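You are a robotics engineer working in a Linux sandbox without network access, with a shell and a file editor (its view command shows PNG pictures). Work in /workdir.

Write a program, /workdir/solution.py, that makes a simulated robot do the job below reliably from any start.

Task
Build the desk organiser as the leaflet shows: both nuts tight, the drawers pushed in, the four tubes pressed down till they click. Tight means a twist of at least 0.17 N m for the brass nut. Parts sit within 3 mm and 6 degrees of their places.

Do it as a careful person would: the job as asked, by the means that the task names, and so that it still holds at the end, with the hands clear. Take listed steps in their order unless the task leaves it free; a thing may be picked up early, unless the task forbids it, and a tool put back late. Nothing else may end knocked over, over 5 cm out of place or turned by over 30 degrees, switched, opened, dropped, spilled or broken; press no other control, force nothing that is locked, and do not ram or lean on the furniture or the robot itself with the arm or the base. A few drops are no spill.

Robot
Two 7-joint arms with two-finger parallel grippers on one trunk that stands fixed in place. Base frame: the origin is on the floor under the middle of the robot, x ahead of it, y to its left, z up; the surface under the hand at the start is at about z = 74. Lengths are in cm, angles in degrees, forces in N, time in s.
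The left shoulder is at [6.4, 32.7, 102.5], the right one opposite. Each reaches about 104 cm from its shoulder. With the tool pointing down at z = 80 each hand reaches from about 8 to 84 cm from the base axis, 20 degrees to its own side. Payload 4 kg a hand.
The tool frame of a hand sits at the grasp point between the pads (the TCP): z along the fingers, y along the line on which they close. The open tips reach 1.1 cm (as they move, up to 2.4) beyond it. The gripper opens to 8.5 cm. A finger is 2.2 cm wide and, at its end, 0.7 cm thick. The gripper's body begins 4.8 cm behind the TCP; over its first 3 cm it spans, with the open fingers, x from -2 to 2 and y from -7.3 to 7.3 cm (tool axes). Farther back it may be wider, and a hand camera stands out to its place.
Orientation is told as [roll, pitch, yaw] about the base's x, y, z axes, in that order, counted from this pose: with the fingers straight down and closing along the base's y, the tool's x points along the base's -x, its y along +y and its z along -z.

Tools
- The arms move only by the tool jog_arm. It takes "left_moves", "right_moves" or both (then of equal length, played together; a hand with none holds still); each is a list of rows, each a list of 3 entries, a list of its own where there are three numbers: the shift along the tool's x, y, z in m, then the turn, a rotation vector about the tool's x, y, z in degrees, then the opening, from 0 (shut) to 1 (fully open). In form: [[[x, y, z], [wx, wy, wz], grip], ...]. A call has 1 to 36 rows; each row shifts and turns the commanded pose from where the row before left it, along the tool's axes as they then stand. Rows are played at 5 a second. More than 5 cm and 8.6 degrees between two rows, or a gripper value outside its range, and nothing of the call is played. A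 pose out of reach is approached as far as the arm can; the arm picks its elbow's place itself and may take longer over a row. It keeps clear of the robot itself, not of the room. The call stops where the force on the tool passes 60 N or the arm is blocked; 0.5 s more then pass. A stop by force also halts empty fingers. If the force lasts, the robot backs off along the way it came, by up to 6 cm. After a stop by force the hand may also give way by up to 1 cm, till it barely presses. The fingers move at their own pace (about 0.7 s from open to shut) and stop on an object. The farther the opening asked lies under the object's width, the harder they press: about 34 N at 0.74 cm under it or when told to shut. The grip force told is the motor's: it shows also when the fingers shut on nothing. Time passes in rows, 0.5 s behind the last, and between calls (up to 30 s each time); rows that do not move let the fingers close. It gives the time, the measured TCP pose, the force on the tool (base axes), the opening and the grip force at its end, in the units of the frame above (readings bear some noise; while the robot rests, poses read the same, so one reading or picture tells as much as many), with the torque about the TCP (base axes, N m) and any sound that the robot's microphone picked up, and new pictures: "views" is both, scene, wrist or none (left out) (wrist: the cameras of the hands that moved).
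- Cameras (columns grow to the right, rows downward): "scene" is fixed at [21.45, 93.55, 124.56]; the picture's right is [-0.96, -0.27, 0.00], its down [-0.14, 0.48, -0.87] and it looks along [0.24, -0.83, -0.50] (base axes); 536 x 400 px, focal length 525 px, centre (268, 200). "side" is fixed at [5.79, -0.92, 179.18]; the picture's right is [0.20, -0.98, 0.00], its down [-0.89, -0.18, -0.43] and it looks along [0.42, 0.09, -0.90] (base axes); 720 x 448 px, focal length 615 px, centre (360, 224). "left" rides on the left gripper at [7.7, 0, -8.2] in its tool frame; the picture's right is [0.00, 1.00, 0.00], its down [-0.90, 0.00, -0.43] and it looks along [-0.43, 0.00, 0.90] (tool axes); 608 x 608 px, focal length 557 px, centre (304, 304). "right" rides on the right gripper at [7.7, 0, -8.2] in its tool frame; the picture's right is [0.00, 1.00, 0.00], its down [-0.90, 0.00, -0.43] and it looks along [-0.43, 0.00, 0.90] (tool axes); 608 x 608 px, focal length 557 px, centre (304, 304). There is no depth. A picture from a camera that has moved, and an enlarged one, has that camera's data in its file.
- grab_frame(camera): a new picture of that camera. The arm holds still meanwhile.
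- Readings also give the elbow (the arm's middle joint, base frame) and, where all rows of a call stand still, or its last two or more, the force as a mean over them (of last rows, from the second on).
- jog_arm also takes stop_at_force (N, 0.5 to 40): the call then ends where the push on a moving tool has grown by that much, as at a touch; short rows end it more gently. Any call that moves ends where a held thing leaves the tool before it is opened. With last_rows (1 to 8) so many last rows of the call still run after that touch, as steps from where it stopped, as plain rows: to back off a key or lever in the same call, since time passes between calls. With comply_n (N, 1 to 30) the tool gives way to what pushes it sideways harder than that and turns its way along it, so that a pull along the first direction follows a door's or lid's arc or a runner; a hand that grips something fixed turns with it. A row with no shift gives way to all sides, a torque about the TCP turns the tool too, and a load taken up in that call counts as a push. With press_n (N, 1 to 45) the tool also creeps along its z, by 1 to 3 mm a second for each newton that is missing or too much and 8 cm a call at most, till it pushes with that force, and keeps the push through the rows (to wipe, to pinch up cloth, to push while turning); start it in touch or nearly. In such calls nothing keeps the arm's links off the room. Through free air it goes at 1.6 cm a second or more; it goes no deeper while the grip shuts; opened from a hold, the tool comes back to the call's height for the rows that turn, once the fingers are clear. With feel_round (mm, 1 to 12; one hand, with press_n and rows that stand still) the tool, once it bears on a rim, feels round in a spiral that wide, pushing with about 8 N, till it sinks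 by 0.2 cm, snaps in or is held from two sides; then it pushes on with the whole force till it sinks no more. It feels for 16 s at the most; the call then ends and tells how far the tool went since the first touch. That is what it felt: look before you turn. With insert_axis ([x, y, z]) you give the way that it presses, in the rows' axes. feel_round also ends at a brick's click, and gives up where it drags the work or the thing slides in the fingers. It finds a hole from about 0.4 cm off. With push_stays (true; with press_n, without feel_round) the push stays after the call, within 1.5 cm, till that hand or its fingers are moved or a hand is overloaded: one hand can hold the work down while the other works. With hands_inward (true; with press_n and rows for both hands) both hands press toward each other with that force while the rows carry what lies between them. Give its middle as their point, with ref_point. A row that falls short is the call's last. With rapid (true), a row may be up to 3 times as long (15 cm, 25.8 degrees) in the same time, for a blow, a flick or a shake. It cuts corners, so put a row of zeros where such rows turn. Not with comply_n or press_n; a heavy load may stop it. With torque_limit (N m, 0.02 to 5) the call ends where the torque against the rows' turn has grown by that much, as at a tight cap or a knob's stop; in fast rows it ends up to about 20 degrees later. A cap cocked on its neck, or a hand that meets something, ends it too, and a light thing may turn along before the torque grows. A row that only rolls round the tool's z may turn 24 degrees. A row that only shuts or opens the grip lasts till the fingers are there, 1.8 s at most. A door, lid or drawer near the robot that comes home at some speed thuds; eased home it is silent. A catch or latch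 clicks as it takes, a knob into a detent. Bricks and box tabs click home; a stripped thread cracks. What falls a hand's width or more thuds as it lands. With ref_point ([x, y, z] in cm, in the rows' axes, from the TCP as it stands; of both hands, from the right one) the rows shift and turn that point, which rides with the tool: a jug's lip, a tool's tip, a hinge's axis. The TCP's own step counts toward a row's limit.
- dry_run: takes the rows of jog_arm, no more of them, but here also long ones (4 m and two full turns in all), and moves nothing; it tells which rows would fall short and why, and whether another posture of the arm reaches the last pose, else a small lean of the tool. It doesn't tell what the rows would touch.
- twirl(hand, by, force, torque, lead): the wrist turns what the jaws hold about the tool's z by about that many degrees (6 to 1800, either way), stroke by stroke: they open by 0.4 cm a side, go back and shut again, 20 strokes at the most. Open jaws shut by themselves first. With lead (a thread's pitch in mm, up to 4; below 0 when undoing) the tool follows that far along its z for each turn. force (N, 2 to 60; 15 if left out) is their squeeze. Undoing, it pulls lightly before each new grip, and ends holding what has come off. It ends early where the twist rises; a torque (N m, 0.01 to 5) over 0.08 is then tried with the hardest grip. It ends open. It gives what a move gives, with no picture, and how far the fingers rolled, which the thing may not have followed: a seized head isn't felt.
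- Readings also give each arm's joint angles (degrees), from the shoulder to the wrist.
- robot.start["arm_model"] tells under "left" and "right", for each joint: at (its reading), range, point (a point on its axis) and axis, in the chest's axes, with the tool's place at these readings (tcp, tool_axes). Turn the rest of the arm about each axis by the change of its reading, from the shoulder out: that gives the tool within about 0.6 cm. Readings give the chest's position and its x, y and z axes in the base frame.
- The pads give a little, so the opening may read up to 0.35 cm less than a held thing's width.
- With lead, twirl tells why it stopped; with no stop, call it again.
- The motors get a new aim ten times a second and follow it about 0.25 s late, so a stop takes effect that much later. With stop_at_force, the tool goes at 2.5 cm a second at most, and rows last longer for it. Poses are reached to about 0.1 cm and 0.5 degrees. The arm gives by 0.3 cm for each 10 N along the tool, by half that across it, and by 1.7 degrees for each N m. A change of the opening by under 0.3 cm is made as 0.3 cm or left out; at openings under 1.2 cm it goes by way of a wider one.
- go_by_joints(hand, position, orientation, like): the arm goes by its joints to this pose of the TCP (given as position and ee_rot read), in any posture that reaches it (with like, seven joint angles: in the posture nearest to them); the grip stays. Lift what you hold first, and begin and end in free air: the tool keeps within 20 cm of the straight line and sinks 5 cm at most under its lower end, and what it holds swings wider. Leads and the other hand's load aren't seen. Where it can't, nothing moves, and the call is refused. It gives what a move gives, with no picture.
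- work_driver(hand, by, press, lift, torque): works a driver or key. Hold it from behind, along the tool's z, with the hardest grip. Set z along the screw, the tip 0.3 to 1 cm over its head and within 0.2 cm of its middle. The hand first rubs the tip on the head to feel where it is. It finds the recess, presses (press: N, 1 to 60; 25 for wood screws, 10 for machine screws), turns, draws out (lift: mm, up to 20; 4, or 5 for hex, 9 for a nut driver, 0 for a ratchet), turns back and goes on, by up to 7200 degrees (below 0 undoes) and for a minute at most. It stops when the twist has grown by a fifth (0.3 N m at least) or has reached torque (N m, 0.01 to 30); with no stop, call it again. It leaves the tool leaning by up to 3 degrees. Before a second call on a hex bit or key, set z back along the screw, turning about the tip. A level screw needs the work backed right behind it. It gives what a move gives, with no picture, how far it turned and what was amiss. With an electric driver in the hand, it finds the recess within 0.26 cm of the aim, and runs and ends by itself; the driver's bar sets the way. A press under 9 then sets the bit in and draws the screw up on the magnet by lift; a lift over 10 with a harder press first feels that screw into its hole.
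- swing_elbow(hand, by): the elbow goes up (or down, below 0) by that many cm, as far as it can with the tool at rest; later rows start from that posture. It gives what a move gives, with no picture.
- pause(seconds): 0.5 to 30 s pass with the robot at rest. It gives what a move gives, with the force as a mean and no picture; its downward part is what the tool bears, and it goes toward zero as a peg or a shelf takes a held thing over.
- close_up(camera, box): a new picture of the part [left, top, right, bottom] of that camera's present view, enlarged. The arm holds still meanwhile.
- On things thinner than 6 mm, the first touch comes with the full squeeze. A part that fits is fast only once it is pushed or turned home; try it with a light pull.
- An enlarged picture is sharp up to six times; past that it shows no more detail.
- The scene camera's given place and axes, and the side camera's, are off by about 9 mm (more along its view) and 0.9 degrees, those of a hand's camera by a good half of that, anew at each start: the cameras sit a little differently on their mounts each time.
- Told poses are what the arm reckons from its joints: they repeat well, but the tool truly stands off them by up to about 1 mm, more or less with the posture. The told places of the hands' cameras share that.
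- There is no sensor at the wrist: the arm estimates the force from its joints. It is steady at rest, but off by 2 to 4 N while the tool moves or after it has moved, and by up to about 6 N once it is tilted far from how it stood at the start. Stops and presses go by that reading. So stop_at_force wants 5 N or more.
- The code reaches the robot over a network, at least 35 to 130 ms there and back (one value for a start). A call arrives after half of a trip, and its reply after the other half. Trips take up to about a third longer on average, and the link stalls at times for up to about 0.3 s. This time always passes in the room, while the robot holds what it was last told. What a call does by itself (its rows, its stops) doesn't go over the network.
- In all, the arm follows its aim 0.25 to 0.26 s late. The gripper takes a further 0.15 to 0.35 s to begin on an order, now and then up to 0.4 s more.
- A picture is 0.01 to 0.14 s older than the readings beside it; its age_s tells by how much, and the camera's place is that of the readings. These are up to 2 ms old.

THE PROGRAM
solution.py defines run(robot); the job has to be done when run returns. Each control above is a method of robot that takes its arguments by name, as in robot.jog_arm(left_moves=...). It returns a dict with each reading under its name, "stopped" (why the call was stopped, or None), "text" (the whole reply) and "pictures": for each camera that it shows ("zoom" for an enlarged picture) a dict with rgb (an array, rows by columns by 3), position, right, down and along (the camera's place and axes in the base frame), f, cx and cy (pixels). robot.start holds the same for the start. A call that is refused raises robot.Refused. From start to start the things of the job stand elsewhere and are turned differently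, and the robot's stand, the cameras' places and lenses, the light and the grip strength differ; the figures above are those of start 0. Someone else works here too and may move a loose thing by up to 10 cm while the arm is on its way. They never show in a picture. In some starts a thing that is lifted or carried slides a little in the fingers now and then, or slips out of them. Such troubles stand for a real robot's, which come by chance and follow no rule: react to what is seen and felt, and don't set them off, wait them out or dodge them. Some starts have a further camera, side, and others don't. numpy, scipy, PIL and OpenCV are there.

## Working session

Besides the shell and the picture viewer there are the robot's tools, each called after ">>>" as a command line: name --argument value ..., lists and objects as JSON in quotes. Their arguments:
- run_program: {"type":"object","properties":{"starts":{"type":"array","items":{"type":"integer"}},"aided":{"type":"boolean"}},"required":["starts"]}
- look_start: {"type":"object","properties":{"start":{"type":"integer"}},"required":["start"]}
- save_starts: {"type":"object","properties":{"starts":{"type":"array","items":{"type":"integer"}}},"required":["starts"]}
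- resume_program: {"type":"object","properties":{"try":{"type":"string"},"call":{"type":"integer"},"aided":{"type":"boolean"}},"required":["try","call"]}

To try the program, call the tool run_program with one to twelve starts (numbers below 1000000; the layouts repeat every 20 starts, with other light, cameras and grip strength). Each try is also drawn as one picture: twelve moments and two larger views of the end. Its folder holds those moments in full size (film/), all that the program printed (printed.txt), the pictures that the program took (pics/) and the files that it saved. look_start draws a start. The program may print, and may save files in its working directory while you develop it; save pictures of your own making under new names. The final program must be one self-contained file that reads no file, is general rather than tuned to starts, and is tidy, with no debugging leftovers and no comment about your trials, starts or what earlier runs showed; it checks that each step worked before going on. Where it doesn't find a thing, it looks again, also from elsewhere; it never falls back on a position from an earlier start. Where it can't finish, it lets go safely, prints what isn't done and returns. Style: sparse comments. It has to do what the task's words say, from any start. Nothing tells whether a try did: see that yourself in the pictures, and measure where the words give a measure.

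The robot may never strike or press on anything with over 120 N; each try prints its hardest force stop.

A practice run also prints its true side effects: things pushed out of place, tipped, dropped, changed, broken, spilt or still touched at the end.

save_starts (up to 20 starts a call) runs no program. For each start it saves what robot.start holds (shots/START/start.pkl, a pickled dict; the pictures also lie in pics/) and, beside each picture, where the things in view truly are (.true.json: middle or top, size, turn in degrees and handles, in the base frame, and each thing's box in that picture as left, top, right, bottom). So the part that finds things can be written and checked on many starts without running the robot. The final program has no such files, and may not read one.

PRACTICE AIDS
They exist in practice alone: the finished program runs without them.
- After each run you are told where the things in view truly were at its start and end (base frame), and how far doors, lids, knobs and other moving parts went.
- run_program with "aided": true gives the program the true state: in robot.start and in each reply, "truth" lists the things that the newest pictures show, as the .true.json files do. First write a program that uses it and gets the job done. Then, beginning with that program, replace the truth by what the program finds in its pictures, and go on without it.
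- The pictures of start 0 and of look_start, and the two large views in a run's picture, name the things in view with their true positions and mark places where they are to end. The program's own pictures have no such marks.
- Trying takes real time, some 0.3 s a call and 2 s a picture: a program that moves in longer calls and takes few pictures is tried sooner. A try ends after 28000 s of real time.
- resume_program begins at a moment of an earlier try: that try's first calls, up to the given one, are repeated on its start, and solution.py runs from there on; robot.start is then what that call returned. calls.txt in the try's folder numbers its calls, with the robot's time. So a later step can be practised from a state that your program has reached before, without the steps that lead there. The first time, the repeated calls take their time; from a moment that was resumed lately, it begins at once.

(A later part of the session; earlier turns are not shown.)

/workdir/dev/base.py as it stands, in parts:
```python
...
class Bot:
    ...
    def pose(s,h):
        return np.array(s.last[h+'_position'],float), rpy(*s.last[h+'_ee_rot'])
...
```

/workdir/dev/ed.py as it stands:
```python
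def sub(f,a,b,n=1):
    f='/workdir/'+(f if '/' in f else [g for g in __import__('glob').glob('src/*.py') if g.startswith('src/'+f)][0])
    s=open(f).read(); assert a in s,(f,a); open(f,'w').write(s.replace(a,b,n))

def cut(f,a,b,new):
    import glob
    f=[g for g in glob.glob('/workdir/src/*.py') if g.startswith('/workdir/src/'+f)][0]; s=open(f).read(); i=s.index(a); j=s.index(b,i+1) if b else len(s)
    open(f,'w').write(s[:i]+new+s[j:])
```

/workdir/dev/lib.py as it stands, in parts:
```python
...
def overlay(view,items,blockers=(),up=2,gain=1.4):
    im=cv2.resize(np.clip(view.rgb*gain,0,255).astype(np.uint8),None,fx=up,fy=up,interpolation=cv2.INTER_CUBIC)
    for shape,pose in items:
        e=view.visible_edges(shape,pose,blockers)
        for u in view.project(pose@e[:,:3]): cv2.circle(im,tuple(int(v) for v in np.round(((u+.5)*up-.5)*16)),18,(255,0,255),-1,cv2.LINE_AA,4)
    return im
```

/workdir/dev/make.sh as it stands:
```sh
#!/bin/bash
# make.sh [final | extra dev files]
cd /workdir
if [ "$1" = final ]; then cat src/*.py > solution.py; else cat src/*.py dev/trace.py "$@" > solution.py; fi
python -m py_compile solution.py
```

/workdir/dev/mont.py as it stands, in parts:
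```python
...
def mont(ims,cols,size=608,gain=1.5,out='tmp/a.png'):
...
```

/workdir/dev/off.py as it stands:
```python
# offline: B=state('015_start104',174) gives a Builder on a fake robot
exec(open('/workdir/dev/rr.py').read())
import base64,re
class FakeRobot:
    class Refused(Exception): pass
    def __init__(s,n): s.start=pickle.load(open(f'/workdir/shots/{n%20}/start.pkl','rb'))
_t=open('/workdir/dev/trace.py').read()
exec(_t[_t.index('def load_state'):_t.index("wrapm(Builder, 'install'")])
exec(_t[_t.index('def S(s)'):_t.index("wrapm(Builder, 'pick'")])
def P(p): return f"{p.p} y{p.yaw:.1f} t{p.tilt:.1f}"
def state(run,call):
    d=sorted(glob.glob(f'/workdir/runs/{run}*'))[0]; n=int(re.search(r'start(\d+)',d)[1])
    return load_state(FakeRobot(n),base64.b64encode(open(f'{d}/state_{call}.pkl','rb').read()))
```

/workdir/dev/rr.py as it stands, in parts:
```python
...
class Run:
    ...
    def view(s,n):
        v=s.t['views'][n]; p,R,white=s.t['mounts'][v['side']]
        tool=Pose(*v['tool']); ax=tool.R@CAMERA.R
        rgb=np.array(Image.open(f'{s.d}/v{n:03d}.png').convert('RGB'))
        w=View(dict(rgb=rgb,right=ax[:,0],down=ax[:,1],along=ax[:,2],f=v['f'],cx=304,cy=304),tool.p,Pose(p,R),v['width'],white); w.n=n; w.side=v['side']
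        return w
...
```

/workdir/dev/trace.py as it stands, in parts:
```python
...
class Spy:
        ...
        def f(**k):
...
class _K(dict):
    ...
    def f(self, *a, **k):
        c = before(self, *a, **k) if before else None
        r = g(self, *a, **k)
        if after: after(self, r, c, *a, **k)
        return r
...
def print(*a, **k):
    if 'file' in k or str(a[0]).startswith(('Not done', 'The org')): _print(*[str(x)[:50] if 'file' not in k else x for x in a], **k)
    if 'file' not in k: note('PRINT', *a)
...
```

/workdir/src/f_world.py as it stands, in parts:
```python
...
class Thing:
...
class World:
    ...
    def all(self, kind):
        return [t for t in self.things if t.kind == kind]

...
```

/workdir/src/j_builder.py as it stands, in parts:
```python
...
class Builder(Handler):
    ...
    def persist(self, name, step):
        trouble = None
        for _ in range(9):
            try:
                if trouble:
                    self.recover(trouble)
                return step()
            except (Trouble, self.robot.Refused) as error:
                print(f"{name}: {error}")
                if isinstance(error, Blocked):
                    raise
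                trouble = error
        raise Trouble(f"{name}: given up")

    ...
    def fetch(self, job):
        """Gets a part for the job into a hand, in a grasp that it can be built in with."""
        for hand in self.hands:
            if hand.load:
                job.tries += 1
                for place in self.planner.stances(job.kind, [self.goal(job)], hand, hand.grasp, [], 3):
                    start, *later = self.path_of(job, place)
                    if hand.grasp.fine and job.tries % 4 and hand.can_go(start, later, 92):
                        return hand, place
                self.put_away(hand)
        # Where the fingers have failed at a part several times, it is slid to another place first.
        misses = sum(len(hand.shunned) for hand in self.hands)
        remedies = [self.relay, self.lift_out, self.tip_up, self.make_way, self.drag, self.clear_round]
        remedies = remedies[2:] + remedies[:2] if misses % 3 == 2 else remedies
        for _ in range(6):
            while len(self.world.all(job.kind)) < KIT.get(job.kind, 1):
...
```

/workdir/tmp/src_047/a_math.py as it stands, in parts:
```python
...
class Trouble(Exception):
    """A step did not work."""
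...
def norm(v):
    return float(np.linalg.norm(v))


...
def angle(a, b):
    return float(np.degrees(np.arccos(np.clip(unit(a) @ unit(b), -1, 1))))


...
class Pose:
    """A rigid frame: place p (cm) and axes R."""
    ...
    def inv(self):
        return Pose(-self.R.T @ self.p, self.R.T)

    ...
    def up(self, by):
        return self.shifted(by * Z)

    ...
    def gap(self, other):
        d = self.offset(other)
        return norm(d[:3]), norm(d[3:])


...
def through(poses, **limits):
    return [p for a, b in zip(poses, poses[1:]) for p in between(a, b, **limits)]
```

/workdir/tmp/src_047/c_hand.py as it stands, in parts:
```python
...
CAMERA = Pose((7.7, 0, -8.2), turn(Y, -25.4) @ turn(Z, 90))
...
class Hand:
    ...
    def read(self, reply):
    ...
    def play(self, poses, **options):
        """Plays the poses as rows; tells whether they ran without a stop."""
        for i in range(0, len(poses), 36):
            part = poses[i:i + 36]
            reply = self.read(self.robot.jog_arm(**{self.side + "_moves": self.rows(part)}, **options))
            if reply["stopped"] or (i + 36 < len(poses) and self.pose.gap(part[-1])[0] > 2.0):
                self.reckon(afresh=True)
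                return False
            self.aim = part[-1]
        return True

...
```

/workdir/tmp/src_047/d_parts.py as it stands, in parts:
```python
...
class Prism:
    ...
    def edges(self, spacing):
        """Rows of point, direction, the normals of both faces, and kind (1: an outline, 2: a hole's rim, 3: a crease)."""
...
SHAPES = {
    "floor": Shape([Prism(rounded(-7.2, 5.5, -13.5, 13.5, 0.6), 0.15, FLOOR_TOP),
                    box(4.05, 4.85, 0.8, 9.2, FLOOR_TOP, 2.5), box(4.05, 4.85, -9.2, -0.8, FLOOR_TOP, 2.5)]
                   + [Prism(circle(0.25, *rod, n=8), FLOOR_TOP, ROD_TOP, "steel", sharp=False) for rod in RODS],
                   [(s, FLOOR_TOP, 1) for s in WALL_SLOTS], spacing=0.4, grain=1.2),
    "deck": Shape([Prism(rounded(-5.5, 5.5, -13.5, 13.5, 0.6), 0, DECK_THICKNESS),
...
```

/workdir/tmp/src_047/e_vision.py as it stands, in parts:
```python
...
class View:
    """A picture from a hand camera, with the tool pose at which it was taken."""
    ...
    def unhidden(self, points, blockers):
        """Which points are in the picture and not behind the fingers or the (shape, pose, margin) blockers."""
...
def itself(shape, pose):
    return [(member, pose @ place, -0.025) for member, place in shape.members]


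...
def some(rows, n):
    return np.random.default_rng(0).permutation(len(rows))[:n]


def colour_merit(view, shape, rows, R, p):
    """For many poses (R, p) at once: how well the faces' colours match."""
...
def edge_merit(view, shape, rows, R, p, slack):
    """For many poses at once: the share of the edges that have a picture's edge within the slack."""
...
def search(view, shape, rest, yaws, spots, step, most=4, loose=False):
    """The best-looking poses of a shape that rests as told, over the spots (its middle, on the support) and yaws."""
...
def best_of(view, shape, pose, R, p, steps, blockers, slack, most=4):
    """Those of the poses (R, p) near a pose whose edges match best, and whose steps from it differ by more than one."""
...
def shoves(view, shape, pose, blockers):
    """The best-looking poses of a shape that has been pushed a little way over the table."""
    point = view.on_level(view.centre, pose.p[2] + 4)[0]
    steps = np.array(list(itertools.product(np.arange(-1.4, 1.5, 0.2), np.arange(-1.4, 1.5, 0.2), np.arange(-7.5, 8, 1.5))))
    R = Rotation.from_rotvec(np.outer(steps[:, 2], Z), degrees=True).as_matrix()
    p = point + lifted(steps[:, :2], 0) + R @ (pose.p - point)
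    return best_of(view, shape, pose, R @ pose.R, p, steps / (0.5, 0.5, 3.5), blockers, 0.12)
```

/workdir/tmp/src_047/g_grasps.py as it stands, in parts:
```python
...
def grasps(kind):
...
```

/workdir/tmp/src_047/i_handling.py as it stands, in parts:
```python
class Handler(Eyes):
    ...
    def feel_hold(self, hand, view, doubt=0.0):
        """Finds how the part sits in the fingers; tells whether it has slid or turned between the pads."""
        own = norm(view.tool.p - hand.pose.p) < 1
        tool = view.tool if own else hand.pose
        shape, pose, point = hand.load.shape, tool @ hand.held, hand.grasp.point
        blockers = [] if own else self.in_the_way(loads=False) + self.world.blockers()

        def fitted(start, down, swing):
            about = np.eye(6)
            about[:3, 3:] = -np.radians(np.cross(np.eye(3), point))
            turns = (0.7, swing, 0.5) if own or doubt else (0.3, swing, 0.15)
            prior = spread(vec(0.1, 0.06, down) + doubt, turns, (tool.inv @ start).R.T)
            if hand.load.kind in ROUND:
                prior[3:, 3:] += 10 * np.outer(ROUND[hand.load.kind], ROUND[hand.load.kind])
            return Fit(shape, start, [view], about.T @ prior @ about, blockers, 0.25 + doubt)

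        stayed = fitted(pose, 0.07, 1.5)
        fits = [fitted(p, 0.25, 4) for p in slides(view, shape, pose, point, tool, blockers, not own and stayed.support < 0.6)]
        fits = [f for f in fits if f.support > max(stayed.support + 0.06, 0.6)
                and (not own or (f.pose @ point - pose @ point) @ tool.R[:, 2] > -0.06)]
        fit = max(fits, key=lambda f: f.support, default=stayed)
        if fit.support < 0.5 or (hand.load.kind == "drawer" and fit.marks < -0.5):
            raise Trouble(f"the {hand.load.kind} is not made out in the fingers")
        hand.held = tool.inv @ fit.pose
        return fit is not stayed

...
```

```bash
cd /workdir && sed -n '/^def some/,$p' src/e_vision.py; sed -n '1,/^class Fit/p' src/e_vision.py
```

```text
def some(rows, n):
    return np.random.default_rng(0).permutation(len(rows))[:n]


def colour_merit(view, shape, rows, R, p):
    """For many poses (R, p) at once: how well the faces' colours match."""
    skin, paints = shape.skin[rows], shape.paints[rows]
    eye = np.einsum("nji,nj->ni", R, view.camera.p - p)
    weight = np.clip(unit(eye) @ skin[:, 3:].T, 0, 0.5) + 1e-4
    match = view.match(paints, skin[:, :3] @ R.transpose(0, 2, 1) + p[:, None])
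    return (match * weight).sum(1) / weight.sum(1)


def edge_merit(view, shape, rows, R, p, slack):
    """For many poses at once: the share of the edges that have a picture's edge within the slack."""
    edges = shape.edges[rows]
    eye = np.einsum("nji,nj->ni", R, view.camera.p - p)
    n, m = np.nonzero(facing(edges, unit(eye[:, None] - edges[:, :3])))
    points = np.einsum("kij,kj->ki", R[n], edges[m, :3]) + p[n]
    pixels = view.project(points)
    along = view.project(points + 0.01 * np.einsum("kij,kj->ki", R[n], edges[m, 3:6])) - pixels
    way = np.round(np.arctan2(along[:, 0], -along[:, 1]) / np.pi * DIRECTIONS).astype(int) % DIRECTIONS
    row, column = view.cells(pixels)
    reach = np.maximum(slack * view.f / np.linalg.norm(eye, axis=1), 1.5)[n]
    match = np.where(view.blind[row, column], 0.35, 1 / (1 + (view.edge_gaps[way, row, column] / reach) ** 2))
    return np.bincount(n, match, len(p)) / (np.bincount(n, minlength=len(p)) + 1)


def search(view, shape, rest, yaws, spots, step, most=4, loose=False):
    """The best-looking poses of a shape that rests as told, over the spots (its middle, on the support) and yaws."""
    rest = rest.shifted(-(rest @ shape.middle) * (1, 1, 0))
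    spots = spots[view.inside(view.project(spots + rest @ shape.middle), 0)]
    skin = np.flatnonzero(((rest @ shape.skin[:, :3])[:, 2] > 0.05) & (shape.skin[:, 3:] @ rest.R[2] > -0.5)
                          & (shape.paints != "steel"))
    edges = np.flatnonzero((rest @ shape.edges[:, :3])[:, 2] > -0.05)
    skin, edges = skin[some(skin, 90)], edges[some(edges, 260)]
    present = np.max([view.paint(name) * ~view.blind for name in np.unique(shape.paints[skin])], axis=0)
    size = 2 * int(min(0.4 * shape.radius, 2.0) * view.scale(view.on_level(view.centre, 76)[0])) + 1
    spots = spots[cv2.blur(present, (size, size))[view.cells(view.project(spots + rest @ shape.middle))] > 0.12]
    if not len(spots):
        return []

    def poses(states):
        R = Rotation.from_euler("xyz", states[:, 3:], degrees=True).as_matrix()
        return R @ rest.R, states[:, :3] + R @ rest.p

    def best(states, n, faces, rims=0, slack=0.0):
        merit = []
        for part in np.array_split(states, len(states) // 3000 + 1):
            R, p = poses(part)
            merit.append(np.minimum(colour_merit(view, shape, skin[:faces], R, p), 0.9)
                         * (edge_merit(view, shape, edges[:rims], R, p, slack) if rims else 1))
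        merit = np.concatenate(merit)
        order = np.argsort(-merit)[:n]
        order = order[merit[order] > 0.55 * merit.max()]
        return states[order], merit[order]

    states = np.array([np.c_[spots, np.zeros((len(spots), 2)), np.full(len(spots), yaw)] for yaw in yaws]).reshape(-1, 6)
    states, _ = best(states, 30000, 20)
    states, _ = best(states, 2500, 20, 50, step)
    states, _ = best(states, 600, 60, 260, 0.7 * step)
    seeds = []
    for state in states:
        if len(seeds) < 3 * most and all(norm(state[:2] - s[:2]) > 2 * step or abs(wrap(state[5] - s[5])) > 30 for s in seeds):
            seeds.append(state)
    rng = np.random.default_rng(0)
    swing = np.degrees(1 / shape.radius)
    scatter = step * vec(1, 1, loose, loose * swing, loose * swing, swing * (len(yaws) > 1))
    found = []
    for state in seeds:
        for share in (0.7, 0.5, 0.35, 0.2) * (1 + loose):
            (state,), (merit,) = best(np.vstack([state, state + share * scatter * rng.normal(size=(40, 6))]),
                                      1, 60, 260, share * step)
        R, p = poses(state[None])
        found.append((merit, Pose(p[0], R[0])))
    return sorted(found, key=lambda f: -f[0])[:2 * most]


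def tumble(views, shape, pose):
    """The best-looking pose near this one, leaning any way, in all the pictures together."""
    rng, skin, edges = np.random.default_rng(0), some(shape.skin, 100), some(shape.edges, 220)
    R, middle = pose.R[None], (pose @ shape.middle)[None]
    for size in (1.0, 0.7, 0.5, 0.35, 0.25, 0.18, 0.12, 0.08, 0.05):
        parents = np.arange(600 if size > 0.6 else 300) % len(R)
        steps = size * rng.normal(size=(len(parents), 6)) * (np.arange(len(parents)) >= len(R))[:, None]
        R = Rotation.from_rotvec(steps[:, 3:] * min(2.0 / shape.radius, 0.6)).as_matrix() @ R[parents]
        middle = middle[parents] + 1.3 * steps[:, :3]
        p = middle - R @ shape.middle
        merit = sum(np.minimum(colour_merit(v, shape, skin, R, p), 0.9) * edge_merit(v, shape, edges, R, p, size) for v in views)
        best = np.argsort(-merit)[:16]
        R, middle = R[best], middle[best]
    return Pose(middle[0] - R[0] @ shape.middle, R[0])


def best_of(view, shape, pose, R, p, steps, blockers, slack, most=4):
    """Those of the poses (R, p) near a pose whose edges match best, and whose steps from it differ by more than one."""
    rows = np.flatnonzero(view.unhidden(pose @ shape.edges[:, :3], [*itself(shape, pose), *blockers]))
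    merit = edge_merit(view, shape, rows[some(rows, 200)], R, p, slack)
    best = []
    for i in np.argsort(-merit)[:300]:
        if len(best) < most and all(norm(steps[i] - steps[k]) > 1 for k in best):
            best.append(i)
    return [Pose(p[i], R[i]) for i in best]


def slides(view, shape, pose, point, tool, blockers, any_way=False):
    """The best-looking poses of a held shape that has slid down between the pads, or turned there about the point."""
    ticks = np.arange(-2.1, 2.2, 0.15)
    steps = np.array([s for s in itertools.product(ticks, ticks, np.arange(-24, 25, 3))
                      if any_way or (s[1] > -0.1 and abs(s[0]) < min(0.2 + 0.6 * s[1], 1))])
    R = Rotation.from_rotvec(np.outer(steps[:, 2], tool.R[:, 1]), degrees=True).as_matrix() @ pose.R
    p = pose @ point + steps[:, :2] @ tool.R[:, ::2].T - R @ point
    return best_of(view, shape, pose, R, p, steps / (0.35, 0.35, 7), blockers, 0.1)


def shoves(view, shape, pose, blockers):
    """The best-looking poses of a shape that has been pushed a little way over the table."""
    point = view.on_level(view.centre, pose.p[2] + 4)[0]
    steps = np.array(list(itertools.product(np.arange(-1.4, 1.5, 0.2), np.arange(-1.4, 1.5, 0.2), np.arange(-7.5, 8, 1.5))))
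    R = Rotation.from_rotvec(np.outer(steps[:, 2], Z), degrees=True).as_matrix()
    p = point + lifted(steps[:, :2], 0) + R @ (pose.p - point)
    return best_of(view, shape, pose, R @ pose.R, p, steps / (0.5, 0.5, 3.5), blockers, 0.12)


# Each paint is a stretch in (log red/green, log green/blue) with the table as white, and a width.
PAINTS = {
    "table": ((-0.01, -0.02), (0.04, 0.07), 0.04), "wood": ((0.10, 0.18), (0.26, 0.48), 0.03),
    "board": ((0.21, 0.18), (0.33, 0.38), 0.025), "tape": ((0.25, 0.58), (0.34, 0.9), 0.05),
    "brass": ((0.14, 0.7), (0.38, 1.25), 0.13), "yellow": ((0.22, 0.85), (0.26, 1.9), 0.08),
    "red": ((0.65, 0.2), (1.2, 0.15), 0.15), "pink": ((0.42, -0.05), (0.72, -0.2), 0.1),
    "blue": ((0.0, -0.26), (-0.6, -0.75), 0.13), "teal": ((-0.2, 0.12), (-1.0, 0.0), 0.1),
    "green": ((-0.2, 0.45), (-0.7, 1.0), 0.16),
}
TONES = np.float32([[0.35, 0.5, 0.15], [1.2, -1.2, 0], [0.35, 0.35, -0.7]])
DIRECTIONS = 8


def white_of(pictures):
    pixels = np.vstack([cv2.resize(np.float32(rgb), None, fx=0.25, fy=0.25, interpolation=cv2.INTER_AREA).reshape(-1, 3)
                        for rgb in pictures]) + 1
    grey = pixels[(pixels.max(1) < 1.3 * pixels.min(1)) & (pixels.max(1) < 252)]
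    if len(grey) < 200:
        return vec(135, 132, 120)
    return np.median(grey[grey[:, 1] >= np.percentile(grey[:, 1], 60)], axis=0)


class View:
    """A picture from a hand camera, with the tool pose at which it was taken."""

    def __init__(self, picture, tcp, mount, opening, white=None):
        axes = Rotation.from_matrix(np.array([picture["right"], picture["down"], picture["along"]]).T).as_matrix()
        self.tool = Pose(tcp, axes @ CAMERA.R.T)
        self.camera = self.tool @ mount
        self.f, self.centre = picture["f"], vec(picture["cx"], picture["cy"]) - 0.5
        self.rgb, self.fingers = np.asarray(picture["rgb"]), gripper(opening)
        self.white = white_of([self.rgb]) if white is None else white
        self.size = vec(*self.rgb.shape[1::-1])
        self.smooth = cv2.GaussianBlur(np.float32(self.rgb), (0, 0), 0.8) + 12
        self.paints, self.tracings = {}, {}

    def project(self, points):
        q = (points - self.camera.p) @ self.camera.R
        return q[..., :2] / np.maximum(q[..., 2:], 0.5) * self.f + self.centre

    def on_level(self, pixels, z):
        pixels = np.atleast_2d(pixels)
        rays = lifted((pixels - self.centre) / self.f, 1) @ self.camera.R.T
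        return self.camera.p + rays * ((z - self.camera.p[2]) / np.minimum(rays[:, 2:], -0.05))

    def inside(self, pixels, border=3):
        return ((pixels > border) & (pixels < self.size - 1 - border)).all(-1)

    def scale(self, point):
        return self.f / max(norm(point - self.camera.p), 1.0)

    def blind(self):
        """The fingers and the picture's border."""
        mask = np.ones(self.rgb.shape[:2], np.uint8)
        mask[2:-2, 2:-2] = 0
        for prism in self.fingers.prisms[5:]:
            cv2.fillConvexPoly(mask, cv2.convexHull(np.int32(self.project(self.tool @ prism.corners))), 1)
        return cv2.dilate(mask, np.ones((5, 5), np.uint8)) > 0

    def chroma(self):
        logs = np.log(cv2.GaussianBlur(np.float32(self.rgb), (0, 0), 1.1) / np.float32(self.white) + 0.06)
        return logs[..., :2] - logs[..., 1:]

    def paint(self, name):
        """How well each pixel matches the paint, from 0 to 1."""
        if name not in self.paints:
            a, b, width = map(np.float32, PAINTS[name])
            d = self.chroma - a
            d -= np.clip(d @ (b - a) / ((b - a) @ (b - a)), 0, 1)[..., None] * (b - a)
            match = 1 / (1 + ((d * d).sum(2) / (1.7 * width) ** 2) ** 3)
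            if name == "brass":
                glare = (self.smooth[..., 1] > 1.55 * self.white[1]) & (self.chroma[..., 1] > 0.08) & (self.chroma[..., 0] < 0.1)
                match = np.maximum(match, np.float32(0.8) * glare)
            self.paints[name] = np.where(self.blind, np.float32(0.5), match)
        return self.paints[name]

    def edge_gaps(self):
        """For each direction, the distance from each pixel to the next edge that runs across it."""
        tones = cv2.transform(np.log(self.smooth), TONES)
        dx, dy = (cv2.Sobel(tones, -1, *d, scale=0.125) for d in ((1, 0), (0, 1)))
        xx, yy, xy = (dx * dx).sum(2), (dy * dy).sum(2), (dx * dy).sum(2)
        way = 0.5 * np.arctan2(2 * xy, xx - yy)
        size = np.sqrt(np.hypot(2 * xy, xx - yy))
        low = max(0.018, 2.5 * float(np.median(size)))
        edges = cv2.Canny(*(np.int16(1000 * size * f(way)) for f in (np.cos, np.sin)), 1000 * low, 1800 * low, L2gradient=True)
        edges = (edges > 0) & ~self.blind
        return np.array([cv2.distanceTransform(np.uint8(~(edges & (abs(wrap(way / np.pi * DIRECTIONS - k, DIRECTIONS)) < 0.95))),
                                               cv2.DIST_L2, 3) for k in range(DIRECTIONS)])

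    def cells(self, pixels):
        column, row = np.moveaxis(np.clip(pixels + 0.5, 0, self.size - 1).astype(int), -1, 0)
        return row, column

    def sample(self, image, points):
        """The image's values where the points show, and -1 for those out of sight."""
        pixels = self.project(points)
        return np.where(self.inside(pixels) & ~self.blind[self.cells(pixels)], np.float32(image[self.cells(pixels)]), -1)

    def unhidden(self, points, blockers):
        """Which points are in the picture and not behind the fingers or the (shape, pose, margin) blockers."""
        seen = self.inside(self.project(points))
        for shape, pose, margin in [(self.fingers, self.tool, 0.06), *blockers]:
            eye, local = pose.inv @ self.camera.p, pose.inv @ points
            if not seen.any():
                break
            if np.linalg.norm(np.cross(unit(local[seen] - eye), shape.middle - eye), axis=1).min() > shape.radius + 0.3:
                continue
            for prism in shape.prisms:
                if prism.distance(eye[None])[0] > 1.5:
                    seen[seen] = ~prism.hides(eye, local[seen], margin)
        return seen

    def visible_edges(self, shape, pose, blockers):
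        e = shape.edges
        e = e[facing(e, unit(pose.inv @ self.camera.p - e[:, :3]))]
        return e[self.unhidden(pose @ e[:, :3], [*itself(shape, pose), *blockers])]

    def tracing(self, shape, pose):
        """A mask of the pixels along the edges of a shape."""
        if pose not in self.tracings:
            e = self.visible_edges(shape, pose, [])
            ends = np.stack([self.project(pose @ (e[:, :3] + s * e[:, 3:6])) for s in (0.25, -0.25)], 1)
            width = max(round(0.3 * self.scale(pose @ shape.middle)), 3)
            self.tracings[pose] = cv2.polylines(np.zeros(self.blind.shape, np.uint8), np.int32(ends + 0.5), False, 1, width) > 0
        return self.tracings[pose]

    def colour_match(self, shape, pose, blockers):
        """The paint of each visible point of the shape's faces, and how well the picture matches it."""
        s = shape.skin
        keep = ((unit(pose.inv @ self.camera.p - s[:, :3]) * s[:, 3:]).sum(1) > 0.25) & (shape.paints != "steel")
        keep[keep] = self.unhidden(pose @ s[keep, :3], [*itself(shape, pose), *blockers])
        return shape.paints[keep], self.match(shape.paints[keep], pose @ s[keep, :3])

    def match(self, paints, points):
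        row, column = self.cells(self.project(points))
        match = np.zeros(row.shape)
        for name in np.unique(paints):
            match[..., paints == name] = self.paint(name)[row[..., paints == name], column[..., paints == name]]
        return match

    def across(self, edges, pose):
        """Pixels of the edge points and the picture's directions across them (for a hole's rim: inward)."""
        points = pose @ edges[:, :3]
        pixels = self.project(points)
        along = unit(self.project(points + 0.01 * edges[:, 3:6] @ pose.R.T) - pixels)
        normals = np.c_[-along[:, 1], along[:, 0]]
        flip = ((self.project(points + 0.01 * edges[:, 6:9] @ pose.R.T) - pixels) * normals).sum(1) < 0
        return pixels, np.where(flip[:, None], -normals, normals)

    def find_edges(self, edges, pose, reach):
        """Looks across each edge point for the picture's edge: its pixel, the direction across it, and a weight."""
        pixels, normals = self.across(edges, pose)
        ticks = np.arange(-np.ceil(reach) - 2.5, np.ceil(reach) + 2.6, 0.5)
        along = np.c_[normals[:, 1], -normals[:, 0]]
        profile = 0
        for side in (-1.5, 0, 1.5):
            at = np.float32(pixels[:, None] + normals[:, None] * ticks[:, None] + side * along[:, None])
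            profile += cv2.remap(self.smooth, at[..., 0], at[..., 1], cv2.INTER_CUBIC, borderMode=cv2.BORDER_REPLICATE) / 3
        rise, level, ticks = profile[:, 2:] - profile[:, :-2], profile[:, 1:-1], ticks[1:-1]
        slope = (rise / level) @ TONES.T
        strength = np.linalg.norm(slope, axis=2) * np.where((edges[:, 12:] == 2) & (slope[..., 0] > 0), 0.4, 1)
        here = strength[:, 3:-3]
        merit = np.where((here >= strength[:, 2:-4]) & (here > strength[:, 4:-2]) & (here > 0.012),
                         np.sqrt(np.minimum(here, 0.15)) * np.exp(-(ticks[3:-3] / reach) ** 2), 0)
        row, best = np.arange(len(edges)), merit.argmax(1) + 3
        weights = (merit.max(1) > 0) * strength[row, best] / 0.05
        # Relative contrast peaks on an edge's dark side; the plain contrast gives its true place.
        near = rise[row[:, None], best[:, None] + np.arange(-3, 4)] / level[row, best][:, None]
        plain = ((near @ TONES.T) * slope[row, best][:, None]).sum(2)
        peak = plain[:, 1:-1].argmax(1) + 1
        a, b, c = (plain[row, peak + k] for k in (-1, 0, 1))
        shift = ticks[best + peak - 3] + np.clip(0.25 * (a - c) / np.minimum(a - 2 * b + c, -1e-9), -0.3, 0.3)
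        return pixels + normals * shift[:, None], normals, weights


def itself(shape, pose):
    return [(member, pose @ place, -0.025) for member, place in shape.members]


def facing(edges, to_eye):
    a, b, kind = (to_eye * edges[:, 6:9]).sum(-1), (to_eye * edges[:, 9:12]).sum(-1), edges[:, 12]
    return (np.choose(kind.astype(int), (np.maximum(a, b) > 0, a * b < 0, b > 0.2, np.minimum(a, b) > 0))
            & (abs((to_eye * edges[:, 3:6]).sum(-1)) < 0.97))


def spread(shifts, turns, frame=np.eye(3)):
    """Information matrix of a pose with these standard deviations along the frame's axes (cm, degrees)."""
    both = np.kron(np.eye(2), frame)
    return both @ np.diag(1 / np.r_[shifts, turns] ** 2) @ both.T


class Fit:
```

```bash
cd /workdir && sed -n '80,200p' dev/trace.py | cut -c1-220
```

```text
def fix_base(s, view):
    c = _b4(s)
    try: _fix(s, view)
    except Lost:
        INFIND[0] -= 1; keep(BASES[0], 'base', c); raise
    _a4(s, None, c)
Builder.fix_base = fix_base
RECENT = []
wrapm(Fit, '__init__', lambda s, r, c, *a, **k: (RECENT.append(s), RECENT.__delitem__(slice(0, -8))))
def _held(s, r, c, hand, view, *a, **k):
    f = min(RECENT, key=lambda f: norm((hand.pose @ hand.held).offset(f.pose)))
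    keep(f, 'SLID' if r else 'held', hand.pose @ c); note('     in tool', Pose(hand.held @ hand.grasp.point).p, turn_of(hand.held.R @ hand.grasp.tool.R), [round(g.support, 2) for g in RECENT[-5:]])
wrapm(Builder, 'feel_hold', _held, lambda s, hand, *a, **k: hand.held)
wrapm(World, 'fit_organiser', lambda s, r, c, pose, *a, **k: BASES.append(r) if INFIND[0] else r.support > 0.7 and keep(r, 'base', pose))
wrapm(Builder, 'measure', lambda s, r, c, job, *a: note('     off', job.name, r[1].p, turn_of(r[1].R)))
wrapm(Builder, 'aim', lambda s, r, c, *a: note('     goal', r.p))
def U(p): return p and (p.p.tolist(), p.R.tolist())
def save_state(s):
    st = dict(table=s.world.table, spare=list(s.spare), things=[(t.kind, U(t.pose), U(t.seat)) for t in s.world.things],
              jobs=[s.world.things.index(j.thing) if j.thing in s.world.things else None for j in s.jobs], done=[(j.done, j.turned) for j in s.jobs],
              hands=[(U(h.mount), list(h.white), U(h.aim), h.opening) for h in s.hands], model=s.robot.start['arm_model'])
    pickle.dump(st, open(f"state_{NOW['calls']}.pkl", 'wb'))
def load_state(robot, blob):
    import base64
    st = pickle.loads(base64.b64decode(blob)); V = lambda u: u and Pose(*u)
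    robot.start['arm_model'] = st['model']
    s = Builder(robot); s.world.table, s.spare = st['table'], np.array(st['spare'])
    for k, p, seat in st['things']: s.world.add(k, V(p)).seat = V(seat)
    s.floor, s.deck = s.world.all('floor')[0], s.world.all('deck')[0]; s.floor.seat = Pose(); s.home = s.floor.pose.p
    for j, i, d in zip(s.jobs, st['jobs'], st['done']): j.thing, (j.done, j.turned) = (None if i is None else s.world.things[i]), (d if isinstance(d, tuple) else (d, 0))
    for j in s.jobs: j.checked = bool(j.thing)
    for h, (m, w, aim, o) in zip(s.hands, st['hands']): h.mount, h.white, h.aim, h.opening = V(m), np.array(w), V(aim), o
    return s
wrapm(Builder, 'install', None, lambda s, job: (note('=== JOB', job.name), save_state(s)))
wrapm(Hand, 'wiggle', None, lambda s, r, d: note(' WIGGLE', r, round(d, 2)))
def S(s): return f"{s.hand.side} tool {s.tool.p} yaw {heading(-s.tool.R[:,0]):.0f} tilt {angle(s.tool.R[:,2],-Z):.0f} pt {s.grasp.point} w {s.grasp.width} cost {s.cost:.2f}"
wrapm(Builder, 'pick', None, lambda s, t, st, *a: note(' PICK', t.kind, S(st)))
wrapm(Builder, 'build_in', None, lambda s, h, st, *a: note(' PLACE', S(st)))
wrapm(Builder, 'set_down', None, lambda s, h, st=None, *a: note(' SETDOWN', st and S(st)))
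wrapm(Builder, 'shove', lambda s, r, c, t, sh, **k: r and note(' DRAG', t.kind, np.round(c), np.round(sh[:2]), k), lambda s, t, sh, **k: t.middle)
wrapm(Builder, 'lift_out', lambda s, r, c, t, *a: note(' DRAG lift', r, np.round(c.p), round(c.tilt)), lambda s, t, *a: t.pose)
wrapm(Builder, 'pass_on', None, lambda s, a, b, *c: note(' PASS', S(a), '->', S(b)))
_cal = calibrate
def calibrate(m, v, t):
    r = _cal(m, v, t); note('CAL', CAMERA.offset(r[0]), [P(p) for p in r[1]], r[2]); return r
_print = print
def print(*a, **k):
    if 'file' in k or str(a[0]).startswith(('Not done', 'The org')): _print(*[str(x)[:50] if 'file' not in k else x for x in a], **k)
    if 'file' not in k: note('PRINT', *a)
_init = Builder.__init__
B = []
def init(self, robot):
    _init(self, robot); B.append(self)
Builder.__init__ = init
_run = run
def run(robot):
    try: (DEV if 'DEV' in globals() else _run)(Spy(robot))
    except Exception:
        note(traceback.format_exc()); _print(traceback.format_exc().strip().split('\n')[-1])
    finally:
        note('END'); pickle.dump(dict(views=VIEWS, fits=FITS, mounts={h.side: (h.mount.p, h.mount.R, h.white) for h in B[0].hands}), open('trace.pkl', 'wb'))
```

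```bash
cd /workdir && cat > tmp/t2.py <<'EOF'
import glob,re,collections
import numpy as np
o=collections.defaultdict(list); big=[]
for d in sorted(glob.glob('runs/04[0-8]_*')+glob.glob('runs/03[5-9]_*')):
    try: L=open(d+'/log.txt').read().split('\n')
    except: continue
    for a,b in zip(L,L[1:]):
        m=re.search(r'c(\d+) cpu.*FIT (\d+) (held|SLID) (\w+) \[(\d+)\].* q([\d.]+) s([\d.]+) c([\d.]+) n(\d+)',a); t=re.search(r'in tool \[(.*?)\] \[(.*?)\]',b)
        if m and t:
            r=np.array(t[2].split(),float); k=m[4] if m[4] not in('green','blue','pink','yellow') else 'tube'
            o[k].append((float(m[6]),float(m[7]),float(m[8]),np.linalg.norm(r)))
            if abs(r[1])>9: big.append((d[5:],m[1],m[3],m[4],m[5],m[6],m[7],m[8],r.round()))
for k,v in o.items():
    v=np.array(v); print(k,len(v),'q',np.percentile(v[:,0],(0,2,10,50)).round(2),'s',np.percentile(v[:,1],(0,2,10,50)).round(2),'c',np.percentile(v[:,2],(0,2,10,50)).round(2),'rot',np.percentile(v[:,3],(50,90,98,100)).round(1))
print(len(big))
for b in big[:60]: print(*b)
EOF
python tmp/t2.py
```

```text
drawer 284 q [0.59 0.83 0.87 0.92] s [0.69 0.84 0.89 0.93] c [0.75 0.85 0.9  0.94] rot [0.4 0.6 4.5 5.6]
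cheek 99 q [0.62 0.65 0.7  0.83] s [0.8  0.83 0.87 0.96] c [0.67 0.68 0.71 0.81] rot [ 0.4  0.7  1.7 14.1]
wall 182 q [0.44 0.63 0.77 0.88] s [0.52 0.67 0.87 0.92] c [0.68 0.73 0.8  0.9 ] rot [ 0.2  1.3  3.4 24.4]
deck 60 q [0.31 0.42 0.95 0.97] s [0.57 0.71 0.96 0.99] c [0.44 0.57 0.96 0.96] rot [0.1 0.2 0.4 1.1]
nut 109 q [0.68 0.81 0.86 0.89] s [0.76 0.87 0.89 0.92] c [0.76 0.83 0.88 0.93] rot [0.2 0.6 1.3 2.8]
tube 275 q [0.46 0.62 0.75 0.85] s [0.67 0.79 0.84 0.92] c [0.64 0.7  0.77 0.88] rot [0.3 0.6 1.4 4.8]
divider 62 q [0.49 0.52 0.71 0.93] s [0.5  0.63 0.8  0.97] c [0.65 0.72 0.9  0.94] rot [ 0.3  1.2 13.5 15.2]
reel 46 q [0.34 0.36 0.6  0.65] s [0.81 0.82 0.89 0.93] c [0.41 0.44 0.58 0.65] rot [0.2 0.5 0.8 1. ]
7
039_start134 505 SLID cheek 93 0.80 0.87 0.85 [  0. -14.  -0.]
040_start151 119 SLID wall 23 0.83 0.92 0.84 [-0. 24.  0.]
041_start1022 96 SLID wall 19 0.72 0.78 0.86 [ -0. -16.   0.]
041_start1022 604 SLID divider 107 0.50 0.65 0.72 [ -1. -15.   0.]
047_start209 540 SLID divider 96 0.91 0.98 0.91 [ -0. -14.   0.]
048_start1020 90 SLID wall 16 0.64 0.66 0.93 [ -0. -15.   0.]
048_start1027 747 SLID divider 136 0.68 0.97 0.65 [ 0. 10.  0.]
```

```bash
cd /workdir && cat > tmp/e1.py <<'EOF'
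exec(open('dev/ed.py').read())
cut('e','def best_of(','def shoves(','''def best_of(view, shape, pose, R, p, steps, blockers, slack, most=4):
    """Those of the poses (R, p) near a pose whose edges match best, and whose steps from it differ by more than one."""
    rows = np.flatnonzero(view.unhidden(pose @ shape.edges[:, :3], [*itself(shape, pose), *blockers]))
    return peaks(edge_merit(view, shape, rows[some(rows, 200)], R, p, slack), R, p, steps, most)


def peaks(merit, R, p, steps, most):
    best = []
    for i in np.argsort(-merit)[:300]:
        if len(best) < most and all(norm(steps[i] - steps[k]) > 1 for k in best):
            best.append(i)
    return [Pose(p[i], R[i]) for i in best]


def between_pads(pose, point, tool, steps):
    """The poses (R, p) of a held shape after steps along the tool's x and z, and turns about the point."""
    R = Rotation.from_rotvec(np.outer(steps[:, 2], tool.R[:, 1]), degrees=True).as_matrix() @ pose.R
    return R, pose @ point + steps[:, :2] @ tool.R[:, ::2].T - R @ point


def slides(view, shape, pose, point, tool, blockers, any_way=False):
    """The best-looking poses of a held shape that has slid down between the pads, or turned a little there."""
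    ticks = np.arange(-2.1, 2.2, 0.15)
    steps = np.array([s for s in itertools.product(ticks, ticks, np.arange(-24, 25, 3))
                      if any_way or (s[1] > -0.1 and abs(s[0]) < min(0.2 + 0.6 * s[1], 1))])
    return best_of(view, shape, pose, *between_pads(pose, point, tool, steps), steps / (0.35, 0.35, 7), blockers, 0.1)


def swings(view, shape, pose, point, tool):
    """The best-looking poses of a held shape that has swung far round between the pads."""
    ticks = np.arange(-1.5, 1.6, 0.3)
    steps = np.array(list(itertools.product(ticks, ticks, np.arange(-120, 121, 5))))
    R, p = between_pads(pose, point, tool, steps)
    merit = (np.minimum(colour_merit(view, shape, some(shape.skin, 80), R, p), 0.9)
             * edge_merit(view, shape, some(shape.edges, 200), R, p, 0.2))
    return peaks(merit, R, p, steps / (0.7, 0.7, 12), 5)


''')
sub('i','''        if fit.support < 0.5 or (hand.load.kind == "drawer" and fit.marks < -0.5):
            raise Trouble(f"the {hand.load.kind} is not made out in the fingers")
        hand.held = tool.inv @ fit.pose
''','''        if fit.support < 0.8 or fit is not stayed:
            fits = [fitted(p, 0.25, 4) for p in swings(view, shape, pose, point, tool)]
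            fit = max((f for f in fits if f.quality > max(fit.quality + 0.1, 0.6)), key=lambda f: f.quality, default=fit)
        if fit.support < 0.5 or (hand.load.kind == "drawer" and fit.marks < -0.5):
            raise Trouble(f"the {hand.load.kind} is not made out in the fingers")
        hand.held = tool.inv @ fit.pose
        if hand.held.inv.gap(hand.grasp.tool)[1] > 27:
            hand.grasp = copy.copy(hand.grasp)
            hand.grasp.tool = hand.held.inv
            raise Trouble(f"the {hand.load.kind} has swung round in the fingers")
''')
sub('c','''        """Plays the poses as rows; tells whether they ran without a stop."""
''','''        """Plays the poses as rows; tells whether they ran without a stop."""
        poses = through([self.aim, *poses], step=4.9, degrees=8.5)
''')
sub('j','job.tries % 4 and','job.tries % 3 and')
sub('j','for _ in range(9):','for _ in range(14):')
EOF
python tmp/e1.py && dev/make.sh && grep -n "tries" src/*.py
```

```text
src/j_builder.py:10:        self.thing, self.turned, self.tries, self.presses = None, 0.0, 0, 0
src/j_builder.py:142:                job.tries += 1
src/j_builder.py:145:                    if hand.grasp.fine and job.tries % 3 and hand.can_go(start, later, 92):
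src/j_builder.py:244:        def out(by, rise=0.12 - 0.1 * (job.tries % 2)):
```

>>> run_program --starts '[219]'

```text
start 219: the program ran to its end; ended at 1334 s after 570 calls; force stops 0; side effects: none; picture: runs/051_start219/film.png
truly, at the start (base frame, cm): organiser floor middle [64.9, 11.7, 77.6], turned -94.0 degrees; handled deck middle [50.0, 11.0, 77.9], turned -90.0 degrees; side wall middle [67.7, 47.6, 77.4], turned -93.0 degrees; side wall middle [67.4, 43.1, 77.4], turned -93.0 degrees; side wall middle [67.2, 38.6, 77.4], turned -93.0 degrees; little drawer middle [54.5, -11.4, 77.2], turned -89.0 degrees; little drawer middle [49.2, -27.2, 77.2], turned -87.0 degrees; forked cheek middle [56.2, 48.3, 77.1], turned -93.0 degrees; forked cheek middle [56.0, 43.8, 77.1], turned -93.0 degrees; tape reel middle [54.4, 34.9, 76.9], turned -93.0 degrees; note divider middle [66.8, 32.2, 78.6], turned -93.0 degrees; brass nut middle [53.7, 40.5, 76.0], turned -83.0 degrees; brass nut middle [48.3, 41.8, 76.0], turned 87.0 degrees; pencil tube middle [69.4, -20.0, 79.4], turned 91.0 degrees; pencil tube middle [69.2, -8.8, 79.4], turned 91.0 degrees; pencil tube middle [59.5, -33.4, 75.5], turned 147.0 degrees
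truly, at the end (base frame, cm): organiser floor middle [64.8, 11.9, 77.6], turned -94.0 degrees; handled deck middle [65.7, 11.9, 83.4], turned -94.0 degrees; side wall middle [66.4, 21.8, 77.4], turned -94.0 degrees; side wall middle [65.7, 11.9, 77.4], turned -94.0 degrees; side wall middle [64.9, 1.9, 77.4], turned -94.0 degrees; little drawer middle [64.9, 17.0, 77.2], turned -94.0 degrees; little drawer middle [64.1, 7.1, 77.2], turned -94.0 degrees; forked cheek middle [65.3, 6.3, 82.2], turned -94.0 degrees; forked cheek middle [65.5, 9.1, 82.2], turned -94.0 degrees; tape reel middle [65.4, 7.7, 83.5], turned -94.0 degrees; note divider middle [65.1, 3.7, 83.7], turned -94.0 degrees; brass nut middle [68.5, 23.6, 81.1], turned -166.0 degrees; brass nut middle [66.8, -0.1, 81.1], turned 129.0 degrees; pencil tube middle [68.9, 19.4, 84.5], turned 72.0 degrees; pencil tube middle [68.6, 14.7, 84.5], turned 147.0 degrees; pencil tube middle [63.5, 19.7, 83.0], turned 26.0 degrees
The organiser is built.
```

```bash
cd /workdir && cat > tmp/t3.py <<'EOF'
exec(open('dev/off.py').read())
import os,json,time
R=Run('051_start219')
st=sorted(int(re.search(r'state_(\d+)',f)[1]) for f in glob.glob('runs/051_start219/state_*.pkl'))
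for s in st:
    B=state('051_start219',s)
    if sum(j.done for j in B.jobs)==9: break
B.world.things=[t for t in B.world.things if t.kind!='yellow']
def view(n,width):
    j=json.load(open(f'runs/050_start219/pics/{n}.json')); h=B.left if 'left' in n else B.right
    cam=Pose(j['position'],Rotation.from_matrix(np.array([j['right'],j['down'],j['along']]).T).as_matrix())
    j['rgb']=np.array(Image.open(f'runs/050_start219/pics/{n}.png').convert('RGB'))
    return View(j,(cam@CAMERA.inv).p,h.mount,width,h.white)
h=B.right
ims=[]
def setup(tool):
    h.load=Thing('yellow',Pose()); h.width=2.95; h.pose=tool
    h.grasp=min((g for g in grasps('yellow') if g.fine),key=lambda g:angle((tool@g.tool.inv).R[:,2],Z)); h.held=h.grasp.tool.inv
def test(v,tag):
    t=time.time()
    try: r=B.feel_hold(h,v)
    except Trouble as e: r=e
    print(tag,r,'axis in tool',h.held.R[:,2].round(2),'point',(h.held@h.grasp.point).round(2),'%.1fs'%(time.time()-t))
    ims.append((tag,overlay(v,[(SHAPES['yellow'],h.pose@h.held)],[],1)))
v=view('490_right',2.95); setup(v.tool); g0=h.grasp; print(h.held.R[:,2].round(2)); test(v,'490 own')
for n,m in (('506_right','510_left'),('519_right','523_left')):
    v=view(n,2.95); h.pose=v.tool; h.grasp=g0; h.held=g0.tool.inv; test(v,n)
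    w=view(m,8.5); B.left.pose=w.tool; B.left.width=8.5; h.pose=v.tool.up(-1.3); h.grasp=g0; h.held=g0.tool.inv; test(w,m)
mont(ims,3,500)
EOF
python tmp/t3.py
```

```text
[-0.47 -0.   -0.88]
490 own True axis in tool [-0.79  0.   -0.61] point [0.29 0.   2.32] 1.1s
506_right the yellow has swung round in the fingers axis in tool [ 0.55  0.   -0.84] point [-1.48  0.01  2.55] 1.0s
510_left the yellow has swung round in the fingers axis in tool [ 0.45  0.   -0.9 ] point [-1.21 -0.01  2.26] 2.1s
519_right the yellow has swung round in the fingers axis in tool [ 0.42 -0.   -0.91] point [-0.82 -0.01  2.06] 1.0s
523_left the yellow has swung round in the fingers axis in tool [ 0.44  0.   -0.9 ] point [-1.22 -0.01  1.8 ] 2.1s
```

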